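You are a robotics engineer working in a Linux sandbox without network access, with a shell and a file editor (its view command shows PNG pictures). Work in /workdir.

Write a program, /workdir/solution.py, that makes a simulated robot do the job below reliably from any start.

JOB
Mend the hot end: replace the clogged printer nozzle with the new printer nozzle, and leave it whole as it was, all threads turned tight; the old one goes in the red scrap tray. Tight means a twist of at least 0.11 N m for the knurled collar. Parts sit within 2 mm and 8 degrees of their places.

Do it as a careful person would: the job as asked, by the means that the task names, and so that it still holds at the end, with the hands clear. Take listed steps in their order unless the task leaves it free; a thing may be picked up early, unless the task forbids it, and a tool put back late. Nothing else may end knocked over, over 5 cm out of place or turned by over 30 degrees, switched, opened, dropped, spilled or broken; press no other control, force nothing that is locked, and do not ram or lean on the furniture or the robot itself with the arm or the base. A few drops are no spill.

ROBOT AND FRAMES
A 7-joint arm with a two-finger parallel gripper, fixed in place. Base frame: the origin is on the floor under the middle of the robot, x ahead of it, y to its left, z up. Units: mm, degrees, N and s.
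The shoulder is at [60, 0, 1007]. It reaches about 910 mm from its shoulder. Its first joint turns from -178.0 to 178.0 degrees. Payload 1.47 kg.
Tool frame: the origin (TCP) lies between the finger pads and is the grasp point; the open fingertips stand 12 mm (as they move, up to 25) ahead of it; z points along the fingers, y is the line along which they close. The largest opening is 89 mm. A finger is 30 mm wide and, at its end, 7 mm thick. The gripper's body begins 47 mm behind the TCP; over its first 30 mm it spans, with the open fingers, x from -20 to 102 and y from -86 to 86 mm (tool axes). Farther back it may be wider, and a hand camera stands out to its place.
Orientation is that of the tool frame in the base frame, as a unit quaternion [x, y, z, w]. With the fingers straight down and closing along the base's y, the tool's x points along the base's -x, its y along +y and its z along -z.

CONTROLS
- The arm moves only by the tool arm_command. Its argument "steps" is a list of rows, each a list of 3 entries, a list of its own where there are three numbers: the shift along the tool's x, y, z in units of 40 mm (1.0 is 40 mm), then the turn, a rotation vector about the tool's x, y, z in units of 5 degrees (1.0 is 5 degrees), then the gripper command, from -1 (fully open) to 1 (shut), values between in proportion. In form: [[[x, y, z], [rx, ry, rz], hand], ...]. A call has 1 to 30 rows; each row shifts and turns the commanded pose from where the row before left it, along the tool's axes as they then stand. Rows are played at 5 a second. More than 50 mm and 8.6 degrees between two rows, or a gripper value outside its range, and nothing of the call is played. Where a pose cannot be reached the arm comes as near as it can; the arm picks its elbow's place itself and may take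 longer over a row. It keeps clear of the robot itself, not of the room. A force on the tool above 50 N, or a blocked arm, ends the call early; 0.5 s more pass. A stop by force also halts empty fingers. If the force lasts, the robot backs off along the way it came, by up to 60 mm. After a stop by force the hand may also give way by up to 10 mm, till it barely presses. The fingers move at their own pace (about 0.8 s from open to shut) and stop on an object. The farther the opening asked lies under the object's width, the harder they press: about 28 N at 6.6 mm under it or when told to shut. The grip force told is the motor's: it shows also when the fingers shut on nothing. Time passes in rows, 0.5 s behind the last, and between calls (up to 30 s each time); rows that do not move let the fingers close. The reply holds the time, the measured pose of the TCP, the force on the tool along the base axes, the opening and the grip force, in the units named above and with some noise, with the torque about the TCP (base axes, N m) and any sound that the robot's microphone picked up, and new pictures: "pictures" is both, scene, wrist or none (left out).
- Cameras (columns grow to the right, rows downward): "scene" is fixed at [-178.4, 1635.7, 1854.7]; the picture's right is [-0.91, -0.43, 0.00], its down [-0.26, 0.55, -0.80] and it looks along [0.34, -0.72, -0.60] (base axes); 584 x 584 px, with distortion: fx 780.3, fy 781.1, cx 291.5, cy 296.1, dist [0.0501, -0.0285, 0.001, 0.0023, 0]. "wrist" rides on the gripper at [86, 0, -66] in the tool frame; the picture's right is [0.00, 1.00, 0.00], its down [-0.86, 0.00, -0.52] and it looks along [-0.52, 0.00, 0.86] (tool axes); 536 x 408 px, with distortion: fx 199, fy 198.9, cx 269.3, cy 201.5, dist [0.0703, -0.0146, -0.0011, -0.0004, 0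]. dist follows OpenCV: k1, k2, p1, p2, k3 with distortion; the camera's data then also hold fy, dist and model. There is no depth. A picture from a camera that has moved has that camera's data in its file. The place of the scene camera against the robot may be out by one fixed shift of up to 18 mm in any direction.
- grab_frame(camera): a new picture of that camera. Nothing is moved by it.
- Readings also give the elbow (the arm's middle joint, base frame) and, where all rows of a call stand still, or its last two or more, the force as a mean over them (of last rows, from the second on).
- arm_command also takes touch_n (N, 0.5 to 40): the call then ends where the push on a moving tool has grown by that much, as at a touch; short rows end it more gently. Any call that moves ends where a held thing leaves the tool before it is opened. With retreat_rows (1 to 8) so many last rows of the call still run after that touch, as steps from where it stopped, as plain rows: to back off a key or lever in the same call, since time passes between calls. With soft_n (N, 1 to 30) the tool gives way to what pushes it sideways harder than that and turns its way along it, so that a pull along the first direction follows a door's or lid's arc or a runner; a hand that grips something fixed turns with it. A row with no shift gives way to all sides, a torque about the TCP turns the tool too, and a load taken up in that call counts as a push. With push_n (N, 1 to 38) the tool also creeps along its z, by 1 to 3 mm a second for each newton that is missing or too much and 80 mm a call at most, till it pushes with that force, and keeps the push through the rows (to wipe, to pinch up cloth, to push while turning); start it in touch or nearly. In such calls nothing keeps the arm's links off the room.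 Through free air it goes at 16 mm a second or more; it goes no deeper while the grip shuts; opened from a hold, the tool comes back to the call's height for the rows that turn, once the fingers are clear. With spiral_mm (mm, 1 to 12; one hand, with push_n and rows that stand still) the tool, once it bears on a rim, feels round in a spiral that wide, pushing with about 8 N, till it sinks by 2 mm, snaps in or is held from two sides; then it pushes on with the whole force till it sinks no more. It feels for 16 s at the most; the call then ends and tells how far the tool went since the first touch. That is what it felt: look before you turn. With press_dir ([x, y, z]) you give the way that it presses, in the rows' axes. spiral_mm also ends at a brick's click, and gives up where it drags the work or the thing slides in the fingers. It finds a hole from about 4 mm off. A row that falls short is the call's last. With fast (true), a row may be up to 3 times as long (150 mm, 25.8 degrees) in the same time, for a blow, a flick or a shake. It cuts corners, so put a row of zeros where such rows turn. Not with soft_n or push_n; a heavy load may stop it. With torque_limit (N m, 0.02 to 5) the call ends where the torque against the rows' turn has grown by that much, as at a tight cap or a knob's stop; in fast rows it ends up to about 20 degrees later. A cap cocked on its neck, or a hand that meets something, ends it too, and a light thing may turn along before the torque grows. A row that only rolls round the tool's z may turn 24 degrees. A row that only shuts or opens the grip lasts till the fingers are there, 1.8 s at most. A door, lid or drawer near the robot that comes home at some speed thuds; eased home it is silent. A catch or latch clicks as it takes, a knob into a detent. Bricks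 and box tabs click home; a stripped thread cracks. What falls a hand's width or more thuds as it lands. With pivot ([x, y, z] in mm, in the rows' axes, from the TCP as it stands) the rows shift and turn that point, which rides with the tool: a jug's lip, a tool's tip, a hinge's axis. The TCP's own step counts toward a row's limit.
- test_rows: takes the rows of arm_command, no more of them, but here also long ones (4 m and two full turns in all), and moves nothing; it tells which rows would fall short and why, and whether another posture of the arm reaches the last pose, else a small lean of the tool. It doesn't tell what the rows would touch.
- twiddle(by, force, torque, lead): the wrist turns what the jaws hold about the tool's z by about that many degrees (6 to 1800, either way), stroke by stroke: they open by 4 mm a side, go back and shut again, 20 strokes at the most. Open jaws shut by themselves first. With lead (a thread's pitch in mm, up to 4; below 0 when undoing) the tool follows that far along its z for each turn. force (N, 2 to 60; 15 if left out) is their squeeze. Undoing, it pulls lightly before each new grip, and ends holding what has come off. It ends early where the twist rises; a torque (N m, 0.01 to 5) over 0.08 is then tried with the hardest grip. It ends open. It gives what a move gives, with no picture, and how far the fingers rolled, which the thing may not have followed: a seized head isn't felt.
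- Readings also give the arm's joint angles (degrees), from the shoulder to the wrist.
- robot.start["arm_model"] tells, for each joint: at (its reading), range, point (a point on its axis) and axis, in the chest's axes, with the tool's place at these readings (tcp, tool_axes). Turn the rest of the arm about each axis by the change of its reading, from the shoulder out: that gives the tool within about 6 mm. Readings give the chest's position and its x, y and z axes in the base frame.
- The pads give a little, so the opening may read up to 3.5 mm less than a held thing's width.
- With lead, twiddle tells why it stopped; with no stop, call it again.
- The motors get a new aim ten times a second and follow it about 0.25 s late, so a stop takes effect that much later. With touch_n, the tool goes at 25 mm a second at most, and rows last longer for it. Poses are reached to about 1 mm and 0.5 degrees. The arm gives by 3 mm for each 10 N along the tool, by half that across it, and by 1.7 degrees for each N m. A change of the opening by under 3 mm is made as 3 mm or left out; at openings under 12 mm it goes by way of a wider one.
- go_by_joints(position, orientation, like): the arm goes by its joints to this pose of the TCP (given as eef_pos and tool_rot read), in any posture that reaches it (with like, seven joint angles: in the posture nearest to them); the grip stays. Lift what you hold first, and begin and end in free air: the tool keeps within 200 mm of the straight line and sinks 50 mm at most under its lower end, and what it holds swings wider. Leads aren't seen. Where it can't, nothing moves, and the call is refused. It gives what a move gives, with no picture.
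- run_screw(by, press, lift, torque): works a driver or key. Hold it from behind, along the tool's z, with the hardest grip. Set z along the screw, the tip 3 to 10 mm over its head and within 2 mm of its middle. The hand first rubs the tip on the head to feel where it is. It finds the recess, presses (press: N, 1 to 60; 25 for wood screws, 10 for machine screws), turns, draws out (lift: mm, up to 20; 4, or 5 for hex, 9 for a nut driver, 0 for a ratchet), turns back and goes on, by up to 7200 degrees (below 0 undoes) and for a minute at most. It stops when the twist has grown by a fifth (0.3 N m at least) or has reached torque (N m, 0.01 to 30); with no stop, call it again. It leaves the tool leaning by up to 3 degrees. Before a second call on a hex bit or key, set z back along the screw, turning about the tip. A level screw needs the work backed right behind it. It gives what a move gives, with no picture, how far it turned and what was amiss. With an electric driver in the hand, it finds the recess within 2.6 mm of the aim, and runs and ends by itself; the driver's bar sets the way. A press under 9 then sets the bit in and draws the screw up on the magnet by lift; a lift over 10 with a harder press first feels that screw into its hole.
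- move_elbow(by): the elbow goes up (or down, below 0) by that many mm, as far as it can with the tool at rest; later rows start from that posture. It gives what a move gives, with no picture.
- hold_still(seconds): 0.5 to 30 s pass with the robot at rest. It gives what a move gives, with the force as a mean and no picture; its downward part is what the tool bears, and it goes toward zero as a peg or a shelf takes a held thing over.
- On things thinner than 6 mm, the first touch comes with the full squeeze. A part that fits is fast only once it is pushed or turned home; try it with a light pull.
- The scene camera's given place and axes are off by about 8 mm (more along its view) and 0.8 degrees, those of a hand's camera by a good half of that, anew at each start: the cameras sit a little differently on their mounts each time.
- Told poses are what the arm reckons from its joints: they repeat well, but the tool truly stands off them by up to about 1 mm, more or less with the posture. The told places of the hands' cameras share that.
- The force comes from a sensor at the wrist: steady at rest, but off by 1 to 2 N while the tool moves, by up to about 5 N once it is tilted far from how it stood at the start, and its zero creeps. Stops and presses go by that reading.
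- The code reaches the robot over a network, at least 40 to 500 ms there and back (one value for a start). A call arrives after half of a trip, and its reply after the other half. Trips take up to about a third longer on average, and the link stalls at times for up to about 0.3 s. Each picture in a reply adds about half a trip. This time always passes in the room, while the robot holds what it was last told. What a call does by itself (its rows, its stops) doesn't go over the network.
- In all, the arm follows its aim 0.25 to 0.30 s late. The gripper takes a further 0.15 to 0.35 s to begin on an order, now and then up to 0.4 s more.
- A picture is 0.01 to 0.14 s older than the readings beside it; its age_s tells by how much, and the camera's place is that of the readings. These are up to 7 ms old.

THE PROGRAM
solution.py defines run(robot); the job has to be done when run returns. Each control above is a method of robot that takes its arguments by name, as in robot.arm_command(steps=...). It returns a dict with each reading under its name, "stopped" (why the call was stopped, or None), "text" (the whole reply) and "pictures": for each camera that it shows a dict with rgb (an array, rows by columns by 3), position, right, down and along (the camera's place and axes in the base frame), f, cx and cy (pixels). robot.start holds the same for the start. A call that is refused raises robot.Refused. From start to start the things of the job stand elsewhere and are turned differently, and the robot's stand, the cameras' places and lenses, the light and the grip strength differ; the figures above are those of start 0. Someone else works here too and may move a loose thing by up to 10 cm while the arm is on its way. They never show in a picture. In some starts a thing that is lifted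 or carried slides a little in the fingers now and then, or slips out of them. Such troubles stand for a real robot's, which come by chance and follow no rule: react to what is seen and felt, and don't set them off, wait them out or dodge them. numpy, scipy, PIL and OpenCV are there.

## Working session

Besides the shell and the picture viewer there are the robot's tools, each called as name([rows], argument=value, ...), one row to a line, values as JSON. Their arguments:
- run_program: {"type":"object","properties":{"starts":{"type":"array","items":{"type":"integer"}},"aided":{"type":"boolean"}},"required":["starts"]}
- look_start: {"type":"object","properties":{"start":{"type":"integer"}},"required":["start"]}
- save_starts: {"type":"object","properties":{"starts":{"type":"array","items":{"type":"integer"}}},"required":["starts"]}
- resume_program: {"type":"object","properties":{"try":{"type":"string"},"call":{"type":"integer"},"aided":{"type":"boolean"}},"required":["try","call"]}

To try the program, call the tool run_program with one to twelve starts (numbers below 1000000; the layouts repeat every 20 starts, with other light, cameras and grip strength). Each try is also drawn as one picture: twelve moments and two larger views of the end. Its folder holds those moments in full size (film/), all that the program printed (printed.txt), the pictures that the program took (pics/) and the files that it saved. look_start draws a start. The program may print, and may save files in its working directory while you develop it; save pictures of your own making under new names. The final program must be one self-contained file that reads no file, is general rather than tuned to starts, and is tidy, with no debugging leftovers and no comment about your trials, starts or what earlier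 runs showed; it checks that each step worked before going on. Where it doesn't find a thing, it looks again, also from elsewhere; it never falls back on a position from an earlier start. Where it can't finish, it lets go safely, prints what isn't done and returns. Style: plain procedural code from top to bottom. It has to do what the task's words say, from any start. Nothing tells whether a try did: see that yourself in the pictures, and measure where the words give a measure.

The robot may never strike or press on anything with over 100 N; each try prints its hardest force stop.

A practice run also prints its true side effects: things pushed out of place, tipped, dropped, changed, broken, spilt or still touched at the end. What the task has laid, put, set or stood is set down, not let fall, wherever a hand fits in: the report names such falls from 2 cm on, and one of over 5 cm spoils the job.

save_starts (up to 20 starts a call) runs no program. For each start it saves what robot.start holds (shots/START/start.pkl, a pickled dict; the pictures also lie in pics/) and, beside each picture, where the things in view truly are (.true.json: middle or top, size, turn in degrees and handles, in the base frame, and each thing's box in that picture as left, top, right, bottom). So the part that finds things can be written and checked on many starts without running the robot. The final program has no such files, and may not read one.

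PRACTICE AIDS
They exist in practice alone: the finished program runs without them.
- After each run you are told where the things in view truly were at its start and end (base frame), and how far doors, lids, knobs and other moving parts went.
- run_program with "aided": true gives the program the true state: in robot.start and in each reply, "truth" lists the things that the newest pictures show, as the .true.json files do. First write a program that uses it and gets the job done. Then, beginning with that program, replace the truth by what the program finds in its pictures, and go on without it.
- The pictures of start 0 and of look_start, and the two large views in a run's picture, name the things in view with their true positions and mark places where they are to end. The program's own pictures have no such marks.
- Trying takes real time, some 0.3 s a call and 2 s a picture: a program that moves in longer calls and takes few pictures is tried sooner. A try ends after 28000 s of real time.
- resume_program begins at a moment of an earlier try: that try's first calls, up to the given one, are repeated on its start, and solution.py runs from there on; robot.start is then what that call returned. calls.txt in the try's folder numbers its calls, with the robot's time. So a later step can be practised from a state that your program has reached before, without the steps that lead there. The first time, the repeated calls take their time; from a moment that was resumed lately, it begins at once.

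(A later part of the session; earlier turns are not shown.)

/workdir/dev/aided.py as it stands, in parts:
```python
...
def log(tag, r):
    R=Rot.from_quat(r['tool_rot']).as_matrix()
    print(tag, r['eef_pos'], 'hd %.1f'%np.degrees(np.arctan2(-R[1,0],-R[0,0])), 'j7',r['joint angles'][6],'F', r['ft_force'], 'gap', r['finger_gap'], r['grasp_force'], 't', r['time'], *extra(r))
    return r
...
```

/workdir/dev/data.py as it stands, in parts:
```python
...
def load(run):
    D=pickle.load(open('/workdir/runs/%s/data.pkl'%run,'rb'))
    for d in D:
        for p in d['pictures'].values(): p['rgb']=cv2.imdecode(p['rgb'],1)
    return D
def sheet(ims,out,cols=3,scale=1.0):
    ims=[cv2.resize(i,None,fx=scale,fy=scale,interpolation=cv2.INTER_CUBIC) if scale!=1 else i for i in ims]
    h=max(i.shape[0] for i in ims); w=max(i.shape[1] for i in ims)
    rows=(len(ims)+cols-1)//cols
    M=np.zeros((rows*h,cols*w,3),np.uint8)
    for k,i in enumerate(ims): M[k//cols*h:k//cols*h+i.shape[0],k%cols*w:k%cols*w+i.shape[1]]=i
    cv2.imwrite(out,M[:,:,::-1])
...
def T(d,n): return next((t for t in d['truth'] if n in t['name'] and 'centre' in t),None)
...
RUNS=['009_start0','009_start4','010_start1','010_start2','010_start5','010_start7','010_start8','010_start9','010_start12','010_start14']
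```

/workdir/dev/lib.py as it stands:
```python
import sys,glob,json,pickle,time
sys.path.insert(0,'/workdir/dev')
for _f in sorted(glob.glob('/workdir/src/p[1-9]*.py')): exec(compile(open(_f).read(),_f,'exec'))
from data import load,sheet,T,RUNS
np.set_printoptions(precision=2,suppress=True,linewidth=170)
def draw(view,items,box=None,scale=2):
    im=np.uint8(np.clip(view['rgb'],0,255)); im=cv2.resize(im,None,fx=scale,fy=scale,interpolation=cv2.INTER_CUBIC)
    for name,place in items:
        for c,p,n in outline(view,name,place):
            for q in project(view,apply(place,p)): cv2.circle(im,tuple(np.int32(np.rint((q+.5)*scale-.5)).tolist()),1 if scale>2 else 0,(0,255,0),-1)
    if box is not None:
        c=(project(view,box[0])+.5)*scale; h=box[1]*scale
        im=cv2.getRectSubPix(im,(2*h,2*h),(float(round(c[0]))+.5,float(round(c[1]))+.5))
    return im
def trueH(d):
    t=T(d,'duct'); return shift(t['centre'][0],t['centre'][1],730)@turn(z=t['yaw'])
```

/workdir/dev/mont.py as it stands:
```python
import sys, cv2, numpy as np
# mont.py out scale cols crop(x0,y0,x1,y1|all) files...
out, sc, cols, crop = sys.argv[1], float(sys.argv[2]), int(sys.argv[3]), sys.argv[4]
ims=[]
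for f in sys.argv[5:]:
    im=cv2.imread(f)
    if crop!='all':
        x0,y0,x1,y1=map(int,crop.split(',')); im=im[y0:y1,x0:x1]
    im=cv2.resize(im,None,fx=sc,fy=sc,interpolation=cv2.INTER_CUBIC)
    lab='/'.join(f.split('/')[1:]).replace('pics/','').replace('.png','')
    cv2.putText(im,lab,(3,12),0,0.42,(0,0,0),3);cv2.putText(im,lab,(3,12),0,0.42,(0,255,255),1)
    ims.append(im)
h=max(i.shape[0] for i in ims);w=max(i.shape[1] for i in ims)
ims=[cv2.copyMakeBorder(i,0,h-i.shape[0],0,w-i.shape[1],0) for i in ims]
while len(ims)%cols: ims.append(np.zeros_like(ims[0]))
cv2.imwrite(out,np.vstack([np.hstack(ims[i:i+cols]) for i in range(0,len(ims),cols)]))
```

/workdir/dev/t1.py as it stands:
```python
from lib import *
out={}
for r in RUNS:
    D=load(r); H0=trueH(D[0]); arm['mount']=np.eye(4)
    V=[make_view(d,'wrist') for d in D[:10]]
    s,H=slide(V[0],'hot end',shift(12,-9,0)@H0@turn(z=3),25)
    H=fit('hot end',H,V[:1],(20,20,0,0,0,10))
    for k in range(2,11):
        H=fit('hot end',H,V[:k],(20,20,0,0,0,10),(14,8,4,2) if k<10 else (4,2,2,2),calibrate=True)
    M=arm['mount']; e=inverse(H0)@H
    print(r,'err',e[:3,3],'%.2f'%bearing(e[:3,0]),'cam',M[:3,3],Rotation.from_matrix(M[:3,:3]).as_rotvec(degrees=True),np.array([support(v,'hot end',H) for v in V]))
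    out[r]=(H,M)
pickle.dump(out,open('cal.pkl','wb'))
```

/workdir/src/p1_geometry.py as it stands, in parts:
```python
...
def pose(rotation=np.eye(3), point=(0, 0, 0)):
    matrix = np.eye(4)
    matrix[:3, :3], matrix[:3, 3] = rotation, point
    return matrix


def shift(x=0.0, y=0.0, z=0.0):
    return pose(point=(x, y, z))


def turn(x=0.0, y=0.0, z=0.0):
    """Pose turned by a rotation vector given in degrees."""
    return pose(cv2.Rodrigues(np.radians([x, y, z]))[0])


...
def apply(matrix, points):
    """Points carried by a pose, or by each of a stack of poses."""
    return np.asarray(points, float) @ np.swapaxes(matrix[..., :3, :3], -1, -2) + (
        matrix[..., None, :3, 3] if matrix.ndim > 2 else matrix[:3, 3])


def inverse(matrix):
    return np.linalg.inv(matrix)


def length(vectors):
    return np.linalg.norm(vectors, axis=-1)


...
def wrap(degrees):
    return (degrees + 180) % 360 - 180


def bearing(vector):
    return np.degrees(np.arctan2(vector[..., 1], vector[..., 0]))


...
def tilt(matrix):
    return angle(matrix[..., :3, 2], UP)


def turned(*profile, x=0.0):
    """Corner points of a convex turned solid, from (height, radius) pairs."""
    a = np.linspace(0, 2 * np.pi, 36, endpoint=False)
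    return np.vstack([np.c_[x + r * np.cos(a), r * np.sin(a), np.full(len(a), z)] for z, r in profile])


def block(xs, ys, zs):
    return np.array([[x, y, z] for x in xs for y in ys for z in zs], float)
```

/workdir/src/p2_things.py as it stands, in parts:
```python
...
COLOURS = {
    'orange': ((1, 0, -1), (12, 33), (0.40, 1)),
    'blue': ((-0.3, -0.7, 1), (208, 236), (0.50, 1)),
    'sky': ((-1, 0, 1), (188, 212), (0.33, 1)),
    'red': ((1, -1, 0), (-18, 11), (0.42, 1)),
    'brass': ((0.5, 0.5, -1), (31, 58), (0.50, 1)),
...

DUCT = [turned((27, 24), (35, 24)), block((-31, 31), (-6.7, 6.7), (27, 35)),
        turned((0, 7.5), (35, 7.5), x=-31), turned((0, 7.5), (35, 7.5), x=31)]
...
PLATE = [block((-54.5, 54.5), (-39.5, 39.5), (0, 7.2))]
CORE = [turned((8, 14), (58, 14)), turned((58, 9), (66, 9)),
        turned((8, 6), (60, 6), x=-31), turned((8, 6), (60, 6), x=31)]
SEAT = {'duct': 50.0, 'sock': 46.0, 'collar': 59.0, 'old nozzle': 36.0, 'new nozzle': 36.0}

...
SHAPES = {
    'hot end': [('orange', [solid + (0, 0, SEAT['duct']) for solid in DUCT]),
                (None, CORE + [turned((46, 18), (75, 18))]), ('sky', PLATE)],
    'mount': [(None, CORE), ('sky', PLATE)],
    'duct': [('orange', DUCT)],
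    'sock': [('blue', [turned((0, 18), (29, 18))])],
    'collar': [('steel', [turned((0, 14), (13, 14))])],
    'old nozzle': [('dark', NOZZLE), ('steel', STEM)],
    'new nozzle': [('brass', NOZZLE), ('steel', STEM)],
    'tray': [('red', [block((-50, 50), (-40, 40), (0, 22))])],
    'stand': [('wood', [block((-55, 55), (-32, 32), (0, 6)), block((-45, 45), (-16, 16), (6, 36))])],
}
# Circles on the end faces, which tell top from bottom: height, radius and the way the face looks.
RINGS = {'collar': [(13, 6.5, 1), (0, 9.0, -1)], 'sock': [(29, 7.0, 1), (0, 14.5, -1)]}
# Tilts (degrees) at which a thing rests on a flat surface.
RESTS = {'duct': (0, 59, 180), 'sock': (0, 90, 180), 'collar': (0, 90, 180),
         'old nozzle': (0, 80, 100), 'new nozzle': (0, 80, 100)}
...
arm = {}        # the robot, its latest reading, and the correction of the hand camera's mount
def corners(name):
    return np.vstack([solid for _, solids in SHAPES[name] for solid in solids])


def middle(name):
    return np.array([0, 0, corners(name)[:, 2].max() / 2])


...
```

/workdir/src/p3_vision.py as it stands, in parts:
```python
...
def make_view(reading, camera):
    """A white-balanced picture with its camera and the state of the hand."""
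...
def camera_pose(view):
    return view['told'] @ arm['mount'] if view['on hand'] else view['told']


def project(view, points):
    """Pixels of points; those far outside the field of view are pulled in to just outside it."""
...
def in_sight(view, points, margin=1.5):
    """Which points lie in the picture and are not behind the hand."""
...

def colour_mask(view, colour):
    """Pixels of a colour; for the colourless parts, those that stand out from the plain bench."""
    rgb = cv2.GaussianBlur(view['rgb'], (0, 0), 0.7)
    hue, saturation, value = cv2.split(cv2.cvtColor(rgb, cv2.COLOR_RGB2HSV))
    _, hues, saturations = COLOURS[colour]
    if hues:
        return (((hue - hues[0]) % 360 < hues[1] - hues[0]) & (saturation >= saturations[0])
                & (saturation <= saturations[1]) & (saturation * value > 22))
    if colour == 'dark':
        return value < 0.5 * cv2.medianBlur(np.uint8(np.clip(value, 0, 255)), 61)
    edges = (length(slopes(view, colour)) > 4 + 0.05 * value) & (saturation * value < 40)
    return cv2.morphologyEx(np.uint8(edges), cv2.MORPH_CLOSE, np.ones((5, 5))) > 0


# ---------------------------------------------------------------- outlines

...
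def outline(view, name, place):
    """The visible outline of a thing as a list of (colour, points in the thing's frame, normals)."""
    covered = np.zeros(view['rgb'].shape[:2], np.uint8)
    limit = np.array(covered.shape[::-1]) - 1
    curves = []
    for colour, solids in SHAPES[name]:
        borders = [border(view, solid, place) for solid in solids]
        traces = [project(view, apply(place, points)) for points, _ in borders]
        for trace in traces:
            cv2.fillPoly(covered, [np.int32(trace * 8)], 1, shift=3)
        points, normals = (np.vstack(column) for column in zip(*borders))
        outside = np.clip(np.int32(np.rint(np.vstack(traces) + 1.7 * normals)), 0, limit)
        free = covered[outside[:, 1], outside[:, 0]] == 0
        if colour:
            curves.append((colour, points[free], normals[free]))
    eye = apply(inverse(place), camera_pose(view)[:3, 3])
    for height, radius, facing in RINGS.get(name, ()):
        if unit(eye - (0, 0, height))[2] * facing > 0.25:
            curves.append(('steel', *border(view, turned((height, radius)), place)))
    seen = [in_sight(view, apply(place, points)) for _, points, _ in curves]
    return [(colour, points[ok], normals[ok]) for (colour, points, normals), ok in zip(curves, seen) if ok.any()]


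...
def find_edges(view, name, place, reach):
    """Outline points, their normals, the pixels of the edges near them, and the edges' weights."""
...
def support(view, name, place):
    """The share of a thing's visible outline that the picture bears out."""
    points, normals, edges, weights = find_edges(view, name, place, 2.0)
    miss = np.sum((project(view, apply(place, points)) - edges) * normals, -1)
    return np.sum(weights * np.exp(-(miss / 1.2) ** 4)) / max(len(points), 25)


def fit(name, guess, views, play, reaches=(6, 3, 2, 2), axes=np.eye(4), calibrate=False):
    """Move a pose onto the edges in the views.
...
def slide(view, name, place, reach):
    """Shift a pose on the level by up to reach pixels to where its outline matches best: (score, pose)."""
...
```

```bash
cd /workdir/dev; cat > t5.py <<'E'
from lib import *
C=pickle.load(open('cal.pkl','rb'))
for r in RUNS:
    D=load(r); H0=trueH(D[0]); line=r
    V=[make_view(d,'wrist') for d in D[:10]]
    rel=[inverse(v['tool'])@v['told'] for v in V]; m=pose(rel[0][:3,:3],np.mean([x[:3,3] for x in rel],0))
    told=[v['told'] for v in V]
    for w in (0,1,-1):
        H,arm['mount']=C[r]
        for v,t in zip(V,told):
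            f=v['tool']@m; v['told']=pose(t[:3,:3],f[:3,3]+w*(t[:3,3]-f[:3,3]))
        H=fit('hot end',H,V,(20,20,0,0,0,10),(3,2,2,2),calibrate=True)
        per=np.array([(fit('hot end',H,[v],(5,5,5,0,0,0),(3,2,2))-H)[:3,3] for v in V[3:]])
        line+=' | w%d err %s sd %s'%(w,(H-H0)[:2,3],per.std(0))
    print(line)
E
python3 t5.py
```

```text
009_start0 | w0 err [-0.68  0.72] sd [0.2  0.23 0.34] | w1 err [-1.23  0.79] sd [0.19 0.28 0.38] | w-1 err [-0.12  0.65] sd [0.23 0.22 0.37]
009_start4 | w0 err [-0.09  0.19] sd [0.15 0.18 0.42] | w1 err [-0.29 -0.42] sd [0.19 0.23 0.51] | w-1 err [0.11 0.8 ] sd [0.2  0.19 0.34]
010_start1 | w0 err [ 0.19 -0.47] sd [0.14 0.2  0.33] | w1 err [-0.31 -0.88] sd [0.25 0.22 0.35] | w-1 err [ 0.69 -0.05] sd [0.31 0.26 0.46]
010_start2 | w0 err [-0.37 -0.18] sd [0.19 0.22 0.5 ] | w1 err [0.09 0.51] sd [0.26 0.19 0.51] | w-1 err [-0.76 -0.85] sd [0.3  0.35 0.55]
010_start5 | w0 err [ 0.01 -0.98] sd [0.23 0.15 0.48] | w1 err [ 0.58 -0.69] sd [0.24 0.26 0.43] | w-1 err [-0.6  -1.24] sd [0.3  0.14 0.62]
010_start7 | w0 err [-0.42 -0.4 ] sd [0.25 0.41 0.8 ] | w1 err [ 0.18 -0.37] sd [0.24 0.55 0.67] | w-1 err [-1.04 -0.46] sd [0.28 0.39 0.93]
010_start8 | w0 err [-0.27  0.61] sd [0.2  0.19 0.45] | w1 err [-0.62 -0.18] sd [0.14 0.32 0.42] | w-1 err [0.08 1.37] sd [0.33 0.32 0.49]
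010_start9 | w0 err [ 0.31 -0.22] sd [0.2  0.23 0.31] | w1 err [ 0.91 -0.66] sd [0.26 0.29 0.34] | w-1 err [-0.28  0.16] sd [0.31 0.18 0.33]
010_start12 | w0 err [-0.62  0.1 ] sd [0.3  0.05 0.44] | w1 err [-1.08  0.58] sd [0.47 0.07 0.5 ] | w-1 err [-0.15 -0.39] sd [0.25 0.09 0.41]
010_start14 | w0 err [-0.46  0.26] sd [0.14 0.17 0.3 ] | w1 err [-0.78  0.8 ] sd [0.26 0.14 0.36] | w-1 err [-0.12 -0.3 ] sd [0.32 0.29 0.3 ]
```

```bash
cd /workdir/dev; python3 - <<'E'
import re
f='/workdir/src/p3_vision.py'; s=open(f).read()
s=s.replace("return view['told'] @ arm['mount'] if view['on hand'] else view['told']","return view['tool'] @ arm['mount'] if view['on hand'] else view['told']")
open(f,'w').write(s)
E
sed -i "s/arm\['mount'\]=np.eye(4)//; s/^    s,H=slide/    arm['mount']=M0=inverse(V[0]['tool'])@V[0]['told']\n    s,H=slide/; s/M\[:3,3\],Rotation.from_matrix(M\[:3,:3\])/(inverse(M0)@M)[:3,3],Rotation.from_matrix((inverse(M0)@M)[:3,:3])/" t1.py; python3 t1.py | cut -c1-100
cat > dims.py <<'E'
from lib import *
import lib
C=pickle.load(open('cal.pkl','rb'))
def cost(name,cases):
    t=0;n=0
    for c in cases:
        arm['mount']=c['M']
        for v in c['V']:
            p,nr,e,w=find_edges(v,name,c['P'],2.0)
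            m=np.sum((project(v,apply(c['P'],p))-e)*nr,-1); t+=np.sum(w*np.exp(-(m/.8)**2)); n+=len(p)
    return t/n
def tune(name,make,g,cases,play,rounds=3,cal=False,h=.4):
    for it in range(rounds):
        make(g)
        for c in cases:
            arm['mount']=c['M']; c['P']=fit(name,c['P'],c['V'],play,(4,2,2) if it==0 else (2,2),calibrate=cal); c['M']=arm['mount']
        for k in g:
            f=[]
            for d in(-h,0,h): make({**g,k:g[k]+d}); f.append(cost(name,cases))
            den=f[0]-2*f[1]+f[2]
            g[k]+=float(np.clip(h*(f[0]-f[2])/2/den,-2*h,2*h)) if den<0 else 2*h*np.sign(f[2]-f[0])
        make(g); print(name,'%.3f'%cost(name,cases),{k:round(float(v),2) for k,v in g.items()},flush=True)
if __name__=='__main__':
    cases=[]
    for r in RUNS:
        if r=='010_start2': continue
        D=load(r); cases.append(dict(r=r,M=C[r][1],P=C[r][0],V=[make_view(D[i],'wrist') for i in (1,2,3,4,5,6,8,9)]))
    def make(g):
        duct=[turned((g['rz'],g['rr']),(g['top'],g['rr'])),block((-31,31),(-g['bw'],g['bw']),(g['rz'],g['top']))]+[turned((g['lz'],g['lr']),(g['top'],g['lr']),x=s*g['lx']) for s in(-1,1)]
        SHAPES['hot end']=[('orange',[s+(0,0,50) for s in duct]),SHAPES['hot end'][1],('sky',[block((-g['px'],g['px']),(-g['py'],g['py']),(g['p0'],g['pz']))])]
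    tune('hot end',make,dict(rz=27,rr=24,top=35,bw=6.7,lz=0,lr=7.5,lx=31,px=54.5,py=39.5,p0=0,pz=7.2),cases,(5,5,0,0,0,5),4,True)
    pickle.dump({c['r']:(c['P'],c['M']) for c in cases},open('cal2.pkl','wb'))
    for c in cases:
        arm['mount']=c['M']; H=c['P']
        for _ in range(3): H=fit('hot end',H,c['V'],(5,5,10,0,0,5),(2,2),calibrate=True)
        print(c['r'],H[:3,3])
E
time python3 dims.py
```

```text
009_start0 err [-0.74 -0.73  0.  ] 0.32 cam [2.12 3.08 2.73] [0.18 0.31 0.04] [0.92 0.95 0.95 0.9  0
009_start4 err [-0.03 -0.03  0.  ] 0.34 cam [  1.88  -0.14 -13.47] [-0.38  0.17 -0.26] [0.79 0.94 0.
010_start1 err [ 0.41 -0.16  0.  ] 0.22 cam [-2.58 -4.89  5.49] [ 0.19  0.21 -0.1 ] [0.85 0.92 0.94 
010_start2 err [ 0.04 -0.18  0.  ] 0.09 cam [ 3.07 -1.74 -4.32] [-0.16  0.1  -0.14] [0.87 0.9  0.9  
010_start5 err [ 0.4  -0.57  0.  ] 0.19 cam [-2.45 -3.5  -6.92] [-0.89  0.44  0.37] [0.82 0.94 0.89 
010_start7 err [ 0.35 -0.15  0.  ] 0.23 cam [ 0.66  0.85 -3.45] [-0.42  0.3  -0.16] [0.85 0.84 0.94 
010_start8 err [-0.59 -0.39  0.  ] 0.19 cam [ 0.99  1.2  -6.68] [-0.36  0.31 -0.16] [0.92 0.92 0.97 
010_start9 err [ 0.68 -0.08  0.  ] -0.38 cam [ 6.45 -0.1  -0.99] [-0.25 -0.62  0.54] [0.82 0.87 0.91
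010_start12 err [-0.64  0.12  0.  ] -0.07 cam [ 3.16 -2.16  2.64] [ 0.25 -0.52  0.02] [0.78 0.94 0.9
010_start14 err [ 0.28 -0.37  0.  ] 0.34 cam [-0.52  3.09  6.96] [-0.4   0.3  -0.51] [0.89 0.92 0.95
hot end 0.786 {'rz': 27.8, 'rr': 23.87, 'top': 34.59, 'bw': 7.5, 'lz': -0.11, 'lr': 7.54, 'lx': 31.06, 'px': 54.57, 'py': 40.17, 'p0': 0.38, 'pz': 6.84}
hot end 0.812 {'rz': 27.74, 'rr': 23.9, 'top': 34.57, 'bw': 7.4, 'lz': 0.23, 'lr': 7.52, 'lx': 31.06, 'px': 54.68, 'py': 40.03, 'p0': 1.0, 'pz': 7.02}
hot end 0.816 {'rz': 27.81, 'rr': 23.91, 'top': 34.55, 'bw': 7.37, 'lz': 0.26, 'lr': 7.51, 'lx': 31.06, 'px': 54.75, 'py': 39.98, 'p0': 1.31, 'pz': 7.1}
hot end 0.818 {'rz': 27.86, 'rr': 23.91, 'top': 34.53, 'bw': 7.37, 'lz': 0.28, 'lr': 7.51, 'lx': 31.05, 'px': 54.79, 'py': 39.96, 'p0': 1.51, 'pz': 7.1}
009_start0 [459.3  400.66 729.05]
009_start4 [559.97 350.   729.69]
010_start1 [290.21 572.56 730.  ]
010_start5 [572.85 360.34 730.42]
010_start7 [459.85 299.6  730.21]
010_start8 [459.61 400.55 730.34]
010_start9 [149.53 572.42 729.03]
010_start12 [149.34 560.12 730.65]
010_start14 [ 349.69 -459.65  729.87]
real	0m46.694s
user	0m46.296s
sys	0m0.576s
```

```bash
cd /workdir/dev; cat > dims2.py <<'E'
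from dims import *
import dims
C=pickle.load(open('cal2.pkl','rb'))
DS={r:load(r) for r in C}
def truepose(t,name):
    return shift(t['centre'][0],t['centre'][1],t['foot_top_z'][0])@turn(z=t['yaw'])
def cases_for(key,name,tags,z):
    out=[]
    for r,D in DS.items():
        ds=[d for d in D if d['tag'] in tags and T(d,key) and T(d,key)['tilt']<2]
        if not ds: continue
        t=T(ds[0],key); P=truepose(t,name); P[2,3]=z
        out.append(dict(r=r,M=C[r][1],P=P,V=[make_view(d,'wrist') for d in ds if T(d,key)['centre']==t['centre']]))
    return out
def mk_sock(g): SHAPES['sock']=[('blue',[turned((g['z0'],g['r0']),(g['z1'],g['r1']))])]; RINGS['sock']=[(g['z1'],g['h'],1)]
tune('sock',mk_sock,dict(z0=0,r0=18,z1=29,r1=18,h=7),cases_for('sock','sock',['sock lying'],730),(5,5,0,0,0,0),3)
def mk_col(g): SHAPES['collar']=[('steel',[turned((g['z0'],g['r0']),(g['z1'],g['r0']))])]; RINGS['collar']=[(g['z1'],g['h'],1)]
tune('collar',mk_col,dict(z0=0,r0=14,z1=13,h=6.5),cases_for('collar','collar',['collar lying'],730),(5,5,0,0,0,0),3)
def mk_noz(g): SHAPES['new nozzle']=[('brass',[turned((g['f0'],g['fr']),(g['f1'],g['fr'])),turned((g['f1'],g['br']),(g['b1'],g['br']),(g['t'],g['tr']))]),('steel',[turned((0,g['sr']),(g['f0'],g['sr']))])]
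tune('new nozzle',mk_noz,dict(f0=30,f1=32,fr=8,br=6,b1=45,t=53,tr=1.2,sr=2.5),cases_for('new','new nozzle',['new lying'],730),(5,5,0,0,0,0),4)
def mk_tray(g): SHAPES['tray']=[('red',[np.vstack([block((-g['x0'],g['x0']),(-g['y0'],g['y0']),(0,)),block((-g['x1'],g['x1']),(-g['y1'],g['y1']),(g['z'],))])])]
tune('tray',mk_tray,dict(x0=49,y0=39,x1=50,y1=40,z=22),cases_for('tray','tray',['tray','over','clogged laid'],730),(5,5,0,0,0,5),3)
import lib
lib.in_sight=lambda v,p,margin=1.5: np.ones(len(p),bool)
def mk_f(g):
    y=44.4
    SHAPES['fingers']=[(None,[block((-17,17),(s*(y-1),s*(y+14)),(-35,-11)) for s in(-1,1)]),('dark',[block((g['x0'],g['x1']),(s*(y+g['y0']),s*(y+g['y1'])),(-15,g['z'])) for s in(-1,1)])]
cs=[dict(M=C[r][1],P=v['tool'],V=[v]) for r,D in DS.items() for v in [make_view(D[i],'wrist') for i in (1,3,5)]]
tune('fingers',mk_f,dict(x0=-13.5,x1=15.5,y0=0,y1=7.5,z=10),cs,(0,0.01,0,0,0,0),4)
E
time python3 dims2.py
```

```text
sock 0.799 {'z0': 0.8, 'r0': 17.76, 'z1': 28.2, 'r1': 18.11, 'h': 6.83}
sock 0.861 {'z0': 0.28, 'r0': 17.74, 'z1': 28.24, 'r1': 18.03, 'h': 6.85}
sock 0.869 {'z0': 0.19, 'r0': 17.77, 'z1': 28.24, 'r1': 17.99, 'h': 6.87}
collar 0.691 {'z0': 0.8, 'r0': 13.72, 'z1': 12.87, 'h': 6.43}
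collar 0.714 {'z0': 0.57, 'r0': 13.72, 'z1': 12.92, 'h': 6.39}
collar 0.716 {'z0': 0.51, 'r0': 13.69, 'z1': 12.94, 'h': 6.39}
new nozzle 0.773 {'f0': 30.42, 'f1': 31.93, 'fr': 7.94, 'br': 5.2, 'b1': 45.29, 't': 52.2, 'tr': 1.35, 'sr': 2.76}
new nozzle 0.784 {'f0': 30.26, 'f1': 32.73, 'fr': 7.87, 'br': 5.37, 'b1': 46.09, 't': 52.1, 'tr': 1.28, 'sr': 2.73}
new nozzle 0.789 {'f0': 30.27, 'f1': 32.3, 'fr': 7.86, 'br': 5.32, 'b1': 46.13, 't': 52.23, 'tr': 1.25, 'sr': 2.72}
new nozzle 0.790 {'f0': 30.21, 'f1': 32.21, 'fr': 7.86, 'br': 5.29, 'b1': 46.15, 't': 52.28, 'tr': 1.22, 'sr': 2.72}
tray 0.719 {'x0': 48.81, 'y0': 38.49, 'x1': 49.2, 'y1': 39.87, 'z': 21.9}
tray 0.726 {'x0': 48.76, 'y0': 37.69, 'x1': 49.14, 'y1': 39.88, 'z': 21.95}
tray 0.725 {'x0': 48.73, 'y0': 36.89, 'x1': 49.1, 'y1': 39.87, 'z': 22.0}
fingers 0.710 {'x0': -13.87, 'x1': 15.47, 'y0': -0.07, 'y1': 7.47, 'z': 10.27}
fingers 0.716 {'x0': -13.68, 'x1': 15.46, 'y0': -0.06, 'y1': 7.47, 'z': 10.26}
fingers 0.716 {'x0': -13.7, 'x1': 15.46, 'y0': -0.06, 'y1': 7.48, 'z': 10.26}
fingers 0.717 {'x0': -13.72, 'x1': 15.46, 'y0': -0.05, 'y1': 7.48, 'z': 10.26}
real	0m15.007s
user	0m14.455s
sys	0m0.744s
```

```bash
cd /workdir/src; python3 - <<'E'
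f='p2_things.py'; s=open(f).read()
a=s.index("DUCT = ["); b=s.index("CORE = [")
s=s[:a]+'''DUCT = [turned((27.8, 24), (34.6, 24)), block((-31, 31), (-7.4, 7.4), (27.8, 34.6)),
        turned((0, 7.5), (34.6, 7.5), x=-31), turned((0, 7.5), (34.6, 7.5), x=31)]
NOZZLE = [turned((30.2, 7.9), (32.2, 7.9)), turned((32.2, 5.4), (46.1, 5.4), (52.3, 1.2))]
STEM = [turned((0, 2.7), (30.2, 2.7))]
PLATE = [block((-54.8, 54.8), (-40, 40), (1.5, 7.1))]
'''+s[b:]
s=s.replace("turned((0, 18), (29, 18))","turned((0, 17.9), (28.3, 17.9))").replace("turned((0, 14), (13, 14))","turned((0, 13.7), (13, 13.7))").replace("block((-50, 50), (-40, 40), (0, 22))","block((-49.2, 49.2), (-39.5, 39.5), (0, 22))")
s=s.replace("(13, 6.5, 1)","(13, 6.4, 1)").replace("(29, 7.0, 1)","(28.3, 6.9, 1)")
s=s.replace("""    'stand': [('wood', [block((-55, 55), (-32, 32), (0, 6)), block((-45, 45), (-16, 16), (6, 36))])],
""","""    'stand': [('wood', [block((-55, 55), (-32, 32), (0, 6)), block((-45, 45), (-16, 16), (6, 36))])],
    'open fingers': [(None, [block((-17, 17), (side * 43.4, side * 58.4), (-35, -11)) for side in (-1, 1)]),
                     ('dark', [block((-13.7, 15.5), (side * 44.4, side * 51.9), (-15, 10.3)) for side in (-1, 1)])],
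""")
open(f,'w').write(s)
f='p3_vision.py'; s=open(f).read()
a=s.index("def colour_mask"); b=s.index("# ---------------------------------------------------------------- outlines")
s=s[:a]+'''def likeness(rgb, colour, size):
    """Where a top view looks like a thing of a colour and a size (pixels).

    Colourless parts are told by edges that run in all directions on the plain bench.
    """
    hue, saturation, value = cv2.split(cv2.cvtColor(rgb, cv2.COLOR_RGB2HSV))
    _, hues, saturations = COLOURS[colour]
    if hues:
        mask = (((hue - hues[0]) % 360 < hues[1] - hues[0]) & (saturation >= saturations[0])
                & (saturation <= saturations[1]) & (saturation * value > 22))
        return cv2.GaussianBlur(np.float32(mask), (0, 0), size / 3)
    plain = cv2.erode(np.uint8(saturation * value < 45), np.ones((5, 5)))
    dx, dy = (cv2.Scharr(np.log(value + 25), -1, *order) * plain / 32 for order in ((1, 0), (0, 1)))
    xx, xy, yy = (cv2.GaussianBlur(product, (0, 0), size / 3) for product in (dx * dx, dx * dy, dy * dy))
    return 3 * np.sqrt(np.maximum((xx + yy) / 2 - np.hypot((xx - yy) / 2, xy), 0))


'''+s[b:]
s=s.replace("""    seen = [in_sight(view, apply(place, points)) for _, points, _ in curves]
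""","""    if name == 'open fingers':
        return curves
    seen = [in_sight(view, apply(place, points)) for _, points, _ in curves]
""")
s+='''def resting_poses(name):
    """The ways a thing can rest on the level z = 0, with its coloured part over the origin."""
    poses = []
    for lean in RESTS.get(name, (0,)):
        round_way = lean in (0, 180) and name in SEAT and name != 'duct'
        for heading in (0,) if round_way else range(0, 180 if lean in (0, 180) else 360, 15):
            rest = turn(z=heading) @ turn(x=lean)
            centre = apply(rest, np.vstack(SHAPES[name][0][1])).mean(0)
            poses.append(shift(-centre[0], -centre[1], -apply(rest, corners(name))[:, 2].min()) @ rest)
    return poses


def likely_spots(view, name, area, count):
    """Points of an area (frame, x range, y range) at which a view may show a thing, the best first."""
    frame, xs, ys = area
    colour, solids = SHAPES[name][0]
    low, high = np.vstack(solids).min(0), np.vstack(solids).max(0)
    step = max(1.5, (xs[1] - xs[0]) / 500)
    size = max(high[1] - low[1], 24) / step
    x, y = np.meshgrid(np.arange(*xs, step), np.arange(*ys, step))
    points = apply(frame, np.dstack([x, y, np.full(x.shape, (low[2] + high[2]) / 2)]))
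    top = cv2.remap(view['rgb'], np.float32(project(view, points)), None, cv2.INTER_LINEAR,
                    borderMode=cv2.BORDER_REPLICATE)
    score = likeness(top, colour, size)
    peaks = (score >= cv2.dilate(score, np.ones((int(size), int(size))))) & (score > 0.04)
    spots = points[peaks][np.argsort(-score[peaks])]
    return spots[in_sight(view, spots, margin=4)][:count] if len(spots) else []


def agreement(views, name, place):
    """Mean support in the views that have the thing in sight."""
    probes = apply(place, corners(name)[::3])
    shares = np.array([in_sight(view, probes).mean() for view in views])
    return sum(share * support(view, name, place) for share, view in zip(shares, views)) / max(shares.sum(), 0.8)


def candidates(name, views, area, count=4):
    """Places in an area where the views show a thing at rest, as (agreement, pose), the best first."""
    found = []
    for view in views:
        for spot in likely_spots(view, name, area, count):
            reach = max(4.0, 16 * view['focal'][0] / length(spot - camera_pose(view)[:3, 3]))
            tries = [slide(view, name, shift(spot[0], spot[1], area[0][2, 3]) @ rest, reach)
                     for rest in resting_poses(name)]
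            for _, place in sorted(tries, key=lambda entry: -entry[0])[:4]:
                place = fit(name, place, views, (10, 10, 0.5, 0, 0, 20), (4, 2, 2))
                found.append((agreement(views, name, place), place))
    return sorted(found, key=lambda entry: -entry[0])


'''
open(f,'w').write(s)
E
cd ../dev; cat > t6.py <<'E'
from lib import *
for s in range(20):
    d=pickle.load(open('/workdir/shots/%d/start.pkl'%s,'rb'))
    tr=json.load(open('/workdir/shots/%d/pics/000_scene.true.json'%s))['things']
    t=next(x for x in tr if 'duct' in x['name'])
    line='%2d'%s
    for cam in ('scene','wrist'):
        v=make_view(d,cam); 
        if cam=='wrist': arm['mount']=inverse(v['tool'])@v['told']
        arm.setdefault('mount',np.eye(4))
        t0=time.time()
        c=candidates('hot end',[v],(shift(60,0,730),(-850,850),(-850,850)),14)
        good=[(a,p) for a,p in c if length(p[:2,3]-t['centre'][:2])<45]; bad=[a for a,p in c if length(p[:2,3]-t['centre'][:2])>=45]
        line+=' | %s true %s  false %.2f %.1fs'%(cam,'%.2f e%4.1f y%5.1f'%(good[0][0],length(good[0][1][:2,3]-t['centre'][:2]),wrap(2*(bearing(good[0][1][:3,0])-t['yaw']))/2) if good else '      none       ',max(bad+[0]),time.time()-t0)
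    print(line)
E
python3 t6.py
```

```text
 0 | scene true 0.97 e37.4 y -0.5  false 0.32 1.3s | wrist true 0.93 e 2.9 y  0.9  false 0.15 0.2s
 1 | scene true 0.77 e24.7 y -0.3  false 0.33 0.9s | wrist true 0.62 e13.5 y  0.5  false 0.26 0.4s
 2 | scene true 0.89 e15.1 y  0.9  false 0.21 0.5s | wrist true       none         false 0.29 0.3s
 3 | scene true 0.87 e14.3 y  0.3  false 0.32 1.1s | wrist true 0.67 e 4.5 y  0.8  false 0.32 0.4s
 4 | scene true 0.95 e12.6 y -1.2  false 0.36 1.1s | wrist true       none         false 0.24 0.7s
 5 | scene true 0.95 e15.3 y  0.3  false 0.31 0.9s | wrist true       none         false 0.28 0.2s
 6 | scene true 0.95 e27.5 y -0.2  false 0.30 1.2s | wrist true 0.93 e 5.0 y -0.0  false 0.31 0.4s
 7 | scene true       none         false 0.30 1.8s | wrist true       none         false 0.29 0.5s
 8 | scene true 0.82 e18.0 y -0.7  false 0.31 0.8s | wrist true 0.92 e 6.9 y -0.0  false 0.39 0.8s
 9 | scene true 0.80 e30.7 y  0.4  false 0.34 0.9s | wrist true       none         false 0.28 0.4s
10 | scene true 0.80 e 3.3 y  0.3  false 0.30 0.7s | wrist true       none         false 0.27 0.3s
11 | scene true 0.61 e15.0 y -1.6  false 0.33 0.7s | wrist true 0.92 e 3.7 y  1.2  false 0.30 0.3s
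12 | scene true 0.72 e15.2 y  1.0  false 0.29 0.7s | wrist true 0.32 e21.6 y-89.8  false 0.17 0.3s
13 | scene true 0.88 e19.4 y -0.0  false 0.32 0.4s | wrist true 0.94 e 3.7 y  0.2  false 0.31 0.5s
14 | scene true 0.77 e12.5 y  0.2  false 0.30 0.6s | wrist true 0.91 e 7.7 y -0.2  false 0.23 0.4s
15 | scene true 0.68 e 9.5 y  0.3  false 0.30 0.6s | wrist true 0.95 e 2.8 y  0.0  false 0.23 0.2s
16 | scene true 0.63 e 5.7 y -0.5  false 0.30 0.5s | wrist true 0.93 e 6.0 y  0.1  false 0.29 0.8s
17 | scene true 0.86 e38.2 y -0.3  false 0.29 0.6s | wrist true       none         false 0.00 0.0s
18 | scene true 0.88 e10.4 y -0.1  false 0.27 0.7s | wrist true 0.92 e 6.8 y  1.0  false 0.00 0.1s
19 | scene true 0.78 e18.2 y -0.2  false 0.31 0.9s | wrist true 0.90 e 1.7 y  0.1  false 0.21 0.7s
```

```bash
cd /workdir/dev; cat > t7.py <<'E'
from lib import *
C=pickle.load(open('cal.pkl','rb')); C.update(pickle.load(open('cal2.pkl','rb')))
def front(H): return H if (inverse(H)@[60,0,0,1])[1]<0 else H@turn(z=180)
KEY={'new nozzle':'new','tray':'tray','stand':'stand','collar':'collar','sock':'sock','duct':'duct','old nozzle':'clogged'}
def rep(name,ds,H,area=((-450,450),(-250,130)),dz=0):
    V=[make_view(d,'wrist') for d in ds]; t=next((T(d,KEY[name]) for d in ds if T(d,KEY[name])),None); t0=time.time()
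    c=candidates(name,V,(H@shift(z=dz),*area))
    if t is None: return '%s: unseen, best %.2f at %s'%(name,c[0][0],(inverse(H)@c[0][1])[:2,3].round()) if c else name+' unseen'
    e=[length(apply(p,middle(name))[:2]-t['centre'][:2]) for a,p in c]
    ok=[(a,ee) for (a,p),ee in zip(c,e) if ee<8 and abs(tilt(p)-t['tilt'])<15]
    wrong=[a for (a,p),ee in zip(c,e) if ee<25 and abs(tilt(p)-t['tilt'])>=15]
    bad=[a for (a,p),ee in zip(c,e) if ee>=25]
    return '%s: %s pose %.2f false %.2f'%(name[:6],'%.2f e%.1f'%ok[0] if ok else 'NONE',max(wrong+[0]),max(bad+[0]))
if __name__=='__main__':
  for r in RUNS:
    D=load(r); H,arm['mount']=C[r]; H=front(H)
    print(r,' | '.join(rep(n,D[:3],H) for n in('new nozzle','tray','stand')))
    for n,tag in (('collar','collar lying'),('sock','sock lying'),('duct','duct lying'),('new nozzle','new lying')):
        ds=[d for d in D if d['tag']==tag]
        if ds: print('     ',' | '.join(rep(n,[d],H) for d in ds))
E
time python3 t7.py; cd ..; python3 dev/mont.py dev/m.png 1.3 2 all shots/7/pics/000_scene.png shots/7/pics/000_wrist.png
```

```text
009_start0 new no: NONE pose 0.00 false 0.32 | tray: 0.85 e0.8 pose 0.00 false 0.18 | stand: 0.77 e1.8 pose 0.00 false 0.35
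      collar: 0.96 e1.1 pose 0.61 false 0.50 | collar: 0.94 e1.0 pose 0.55 false 0.45 | collar: 0.82 e1.0 pose 0.50 false 0.51
      sock: 1.00 e1.1 pose 0.51 false 0.32 | sock: 0.99 e1.0 pose 0.51 false 0.32 | sock: 0.98 e1.0 pose 0.62 false 0.24
      duct: 0.99 e1.5 pose 0.28 false 0.41 | duct: 0.99 e1.6 pose 0.29 false 0.38 | duct: 0.99 e1.2 pose 0.46 false 0.23
      new no: 0.98 e1.7 pose 0.25 false 0.00 | new no: 0.95 e1.9 pose 0.26 false 0.27 | new no: 0.96 e2.0 pose 0.30 false 0.31
009_start4 new no: NONE pose 0.00 false 0.36 | tray: 0.81 e3.2 pose 0.00 false 0.20 | stand: 0.71 e0.6 pose 0.00 false 0.31
      collar: 0.96 e0.6 pose 0.63 false 0.47 | collar: 0.96 e0.7 pose 0.65 false 0.47 | collar: 0.94 e0.7 pose 0.60 false 0.45
      sock: 1.00 e0.3 pose 0.54 false 0.41 | sock: 1.00 e0.3 pose 0.53 false 0.00 | sock: 0.98 e0.4 pose 0.62 false 0.32
      duct: 0.99 e1.1 pose 0.30 false 0.00 | duct: 0.98 e1.1 pose 0.27 false 0.00 | duct: 0.98 e1.1 pose 0.46 false 0.00
      new no: 0.96 e0.4 pose 0.55 false 0.50 | new no: 0.96 e0.3 pose 0.45 false 0.49 | new no: 0.96 e0.4 pose 0.55 false 0.28
010_start1 new no: 0.93 e0.7 pose 0.27 false 0.21 | tray: 0.90 e1.9 pose 0.00 false 0.18 | stand: 0.68 e0.2 pose 0.00 false 0.24
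      collar: 0.95 e0.6 pose 0.60 false 0.36 | collar: 0.93 e0.7 pose 0.50 false 0.34 | collar: 0.80 e0.8 pose 0.47 false 0.14
      sock: 1.00 e0.2 pose 0.52 false 0.28 | sock: 0.98 e0.1 pose 0.61 false 0.00 | sock: 0.97 e0.1 pose 0.62 false 0.00
      duct: 0.99 e0.8 pose 0.26 false 0.22 | duct: 0.99 e0.8 pose 0.43 false 0.00 | duct: 0.96 e0.6 pose 0.47 false 0.20
      new no: 0.97 e0.4 pose 0.42 false 0.42 | new no: 0.96 e0.5 pose 0.39 false 0.39 | new no: 0.96 e0.6 pose 0.49 false 0.39
010_start2 new no: 0.82 e1.0 pose 0.15 false 0.27 | tray: 0.80 e1.1 pose 0.00 false 0.20 | stand: 0.76 e0.7 pose 0.00 false 0.17
010_start5 new no: 0.92 e0.0 pose 0.42 false 0.49 | tray: 0.83 e3.0 pose 0.00 false 0.19 | stand: 0.70 e0.6 pose 0.00 false 0.29
      collar: 0.82 e0.1 pose 0.55 false 0.40 | collar: 0.91 e0.1 pose 0.62 false 0.48 | collar: 0.85 e0.3 pose 0.57 false 0.38
      sock: 0.98 e0.5 pose 0.57 false 0.29 | sock: 0.99 e0.4 pose 0.53 false 0.26 | sock: 0.99 e0.4 pose 0.62 false 0.29
      duct: 0.98 e0.5 pose 0.30 false 0.00 | duct: 0.98 e0.4 pose 0.42 false 0.00 | duct: 0.97 e0.2 pose 0.46 false 0.23
      new no: 0.97 e0.8 pose 0.26 false 0.00 | new no: 0.98 e0.9 pose 0.24 false 0.00 | new no: 0.96 e0.4 pose 0.25 false 0.00
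010_start7 new no: NONE pose 0.00 false 0.33 | tray: 0.87 e2.2 pose 0.00 false 0.37 | stand: 0.68 e1.4 pose 0.00 false 0.37
      collar: 0.79 e0.8 pose 0.60 false 0.47 | collar: 0.60 e0.6 pose 0.40 false 0.61 | collar: NONE pose 0.51 false 0.46
      sock: 0.98 e0.9 pose 0.58 false 0.00 | sock: 0.94 e1.4 pose 0.49 false 0.00 | sock: 0.88 e1.2 pose 0.55 false 0.00
      duct: 0.95 e0.9 pose 0.29 false 0.21 | duct: 0.95 e1.2 pose 0.29 false 0.00 | duct: 0.91 e1.1 pose 0.00 false 0.25
      new no: 0.93 e0.5 pose 0.00 false 0.60 | new no: 0.90 e0.5 pose 0.50 false 0.49 | new no: 0.93 e0.8 pose 0.48 false 0.24
010_start8 new no: NONE pose 0.00 false 0.34 | tray: 0.94 e1.1 pose 0.00 false 0.23 | stand: 0.74 e1.4 pose 0.00 false 0.37
      collar: 0.96 e1.2 pose 0.61 false 0.55 | collar: 0.96 e1.4 pose 0.57 false 0.43 | collar: 0.93 e1.3 pose 0.46 false 0.55
      sock: 1.00 e0.7 pose 0.55 false 0.33 | sock: 1.00 e0.7 pose 0.52 false 0.32 | sock: 0.97 e0.7 pose 0.62 false 0.00
      duct: 0.99 e1.2 pose 0.28 false 0.00 | duct: NONE pose 0.00 false 0.15 | duct: 0.84 e1.2 pose 0.21 false 0.12
      new no: 0.91 e0.1 pose 0.33 false 0.41 | new no: 0.94 e0.1 pose 0.34 false 0.50 | new no: 0.92 e0.3 pose 0.31 false 0.28
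010_start9 new no: 0.82 e1.5 pose 0.26 false 0.33 | tray: 0.80 e1.9 pose 0.00 false 0.20 | stand: 0.67 e3.6 pose 0.00 false 0.38
010_start12 new no: 0.83 e0.4 pose 0.24 false 0.32 | tray: 0.94 e2.4 pose 0.00 false 0.21 | stand: 0.75 e1.0 pose 0.00 false 0.40
      collar: 0.92 e0.4 pose 0.66 false 0.51 | collar: 0.90 e0.3 pose 0.61 false 0.41 | collar: 0.80 e0.5 pose 0.53 false 0.30
      sock: 0.97 e0.6 pose 0.56 false 0.00 | sock: 0.99 e0.7 pose 0.52 false 0.00 | sock: 0.96 e0.5 pose 0.61 false 0.00
      duct: 0.99 e0.4 pose 0.40 false 0.00 | duct: 0.99 e0.4 pose 0.43 false 0.00 | duct: 0.96 e0.5 pose 0.46 false 0.23
      new no: 0.89 e0.8 pose 0.48 false 0.42 | new no: 0.89 e0.7 pose 0.45 false 0.50 | new no: 0.85 e0.6 pose 0.39 false 0.43
010_start14 new no: 0.89 e1.5 pose 0.29 false 0.34 | tray: 0.88 e2.4 pose 0.00 false 0.23 | stand: 0.75 e1.2 pose 0.00 false 0.25
      collar: 0.87 e0.4 pose 0.57 false 0.48 | collar: 0.81 e0.2 pose 0.51 false 0.45 | collar: 0.67 e0.3 pose 0.45 false 0.36
      sock: 1.00 e1.1 pose 0.52 false 0.24 | sock: 0.99 e0.7 pose 0.49 false 0.00 | sock: 0.96 e0.6 pose 0.62 false 0.31
      duct: 0.98 e1.6 pose 0.29 false 0.00 | duct: 0.98 e1.4 pose 0.43 false 0.00 | duct: 0.96 e1.5 pose 0.47 false 0.00
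      new no: 0.94 e0.9 pose 0.51 false 0.49 | new no: 0.95 e0.7 pose 0.43 false 0.47 | new no: 0.97 e0.8 pose 0.45 false 0.37
real	1m8.549s
user	1m8.961s
sys	0m0.308s
```

View /workdir/dev/m.png

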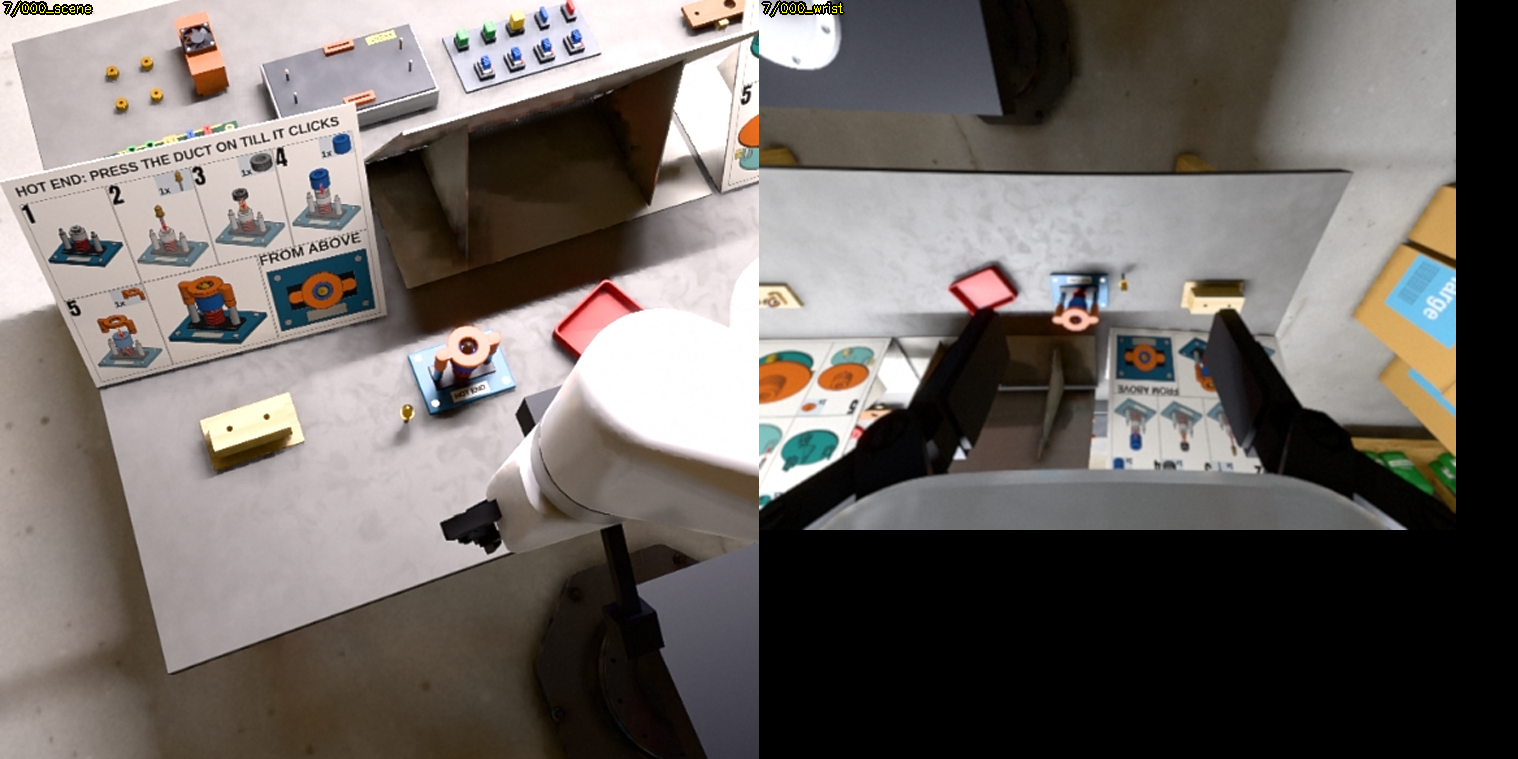

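```bash
cd /workdir/dev; cat > t8.py <<'E'
from t7 import *
ims=[]
for r in ('009_start0','009_start4','010_start7','010_start8'):
    D=load(r); H,arm['mount']=C[r]; H=front(H); t=T(D[39],'new'); P=shift(*t['centre'][:2],730)
    print(r,(inverse(H)@P)[:2,3])
    for d in D[:3]:
        v=make_view(d,'wrist'); print('   ',project(v,P[:3,3]),support(v,'new nozzle',P),[ (s-P[:3,3]).round() for s in likely_spots(v,'new nozzle',(H,(-450,450),(-250,130)),4)])
        ims.append(draw(v,[],(P[:3,3]+(0,0,35),30),4))
D=load('010_start7'); H,arm['mount']=C['010_start7']; t=T(D[47],'collar'); P=shift(*t['centre'][:2],730)
for i in (47,48,49):
    v=make_view(D[i],'wrist'); P=fit('collar',P,[v],(3,3,0,0,0,0)); ims+=[draw(v,[],(P[:3,3],30),4),draw(v,[('collar',P)],(P[:3,3],30),4)]
sheet(ims,'m.png',6)
E
python3 t8.py
```

```text
009_start0 [-366.73 -111.03]
    [489.49 154.59] 0.34727009378806 [array([55., 83., 41.]), array([55., 82., 41.]), array([55., 80., 41.]), array([55., 78., 41.])]
    [ 220.11 -199.87] 0.0 []
    [286.08 298.93] 0.7761748490112715 [array([91., 17., 41.]), array([93., 17., 41.]), array([95., 19., 41.]), array([95., 17., 41.])]
009_start4 [-154.25  -71.4 ]
    [370.68 135.38] 0.9102915530027265 [array([ 92., 296.,  41.]), array([ 90., 296.,  41.]), array([ 96., 296.,  41.]), array([ 94., 296.,  41.])]
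    [264.34   6.9 ] 0.5203321967741164 []
    [269.13 226.75] 0.8995565324136552 [array([ 53., 238.,  41.]), array([ 53., 237.,  41.]), array([ 53., 235.,  41.]), array([ 53., 233.,  41.])]
010_start7 [-84.53 -36.55]
    [330.97 150.95] 0.7039217404200309 [array([ 167., -244.,   41.]), array([ 167., -309.,   41.]), array([165., 364.,  41.]), array([ 48., 342.,  41.])]
    [295.48  79.15] 0.714902216813671 [array([ 167., -208.,   41.]), array([ 149., -104.,   41.]), array([122., -70.,  41.]), array([-170.,   28.,   41.])]
    [248.82 194.69] 0.7841326055515682 [array([ 25., 366.,  41.]), array([ 25., 306.,  41.]), array([ 23., 304.,  41.]), array([ 26., 360.,  41.])]
010_start8 [-251.34   70.81]
    [377.68 216.4 ] 0.900549236505219 [array([-130.,  198.,   41.]), array([-130.,  197.,   41.]), array([-130.,  195.,   41.]), array([-129.,  198.,   41.])]
    [ 437.58 -161.16] 0.0 []
    [203.03 262.05] 0.9656042926491155 [array([-85., 199.,  41.]), array([-85., 197.,  41.]), array([-85., 195.,  41.]), array([-85., 193.,  41.])]
```

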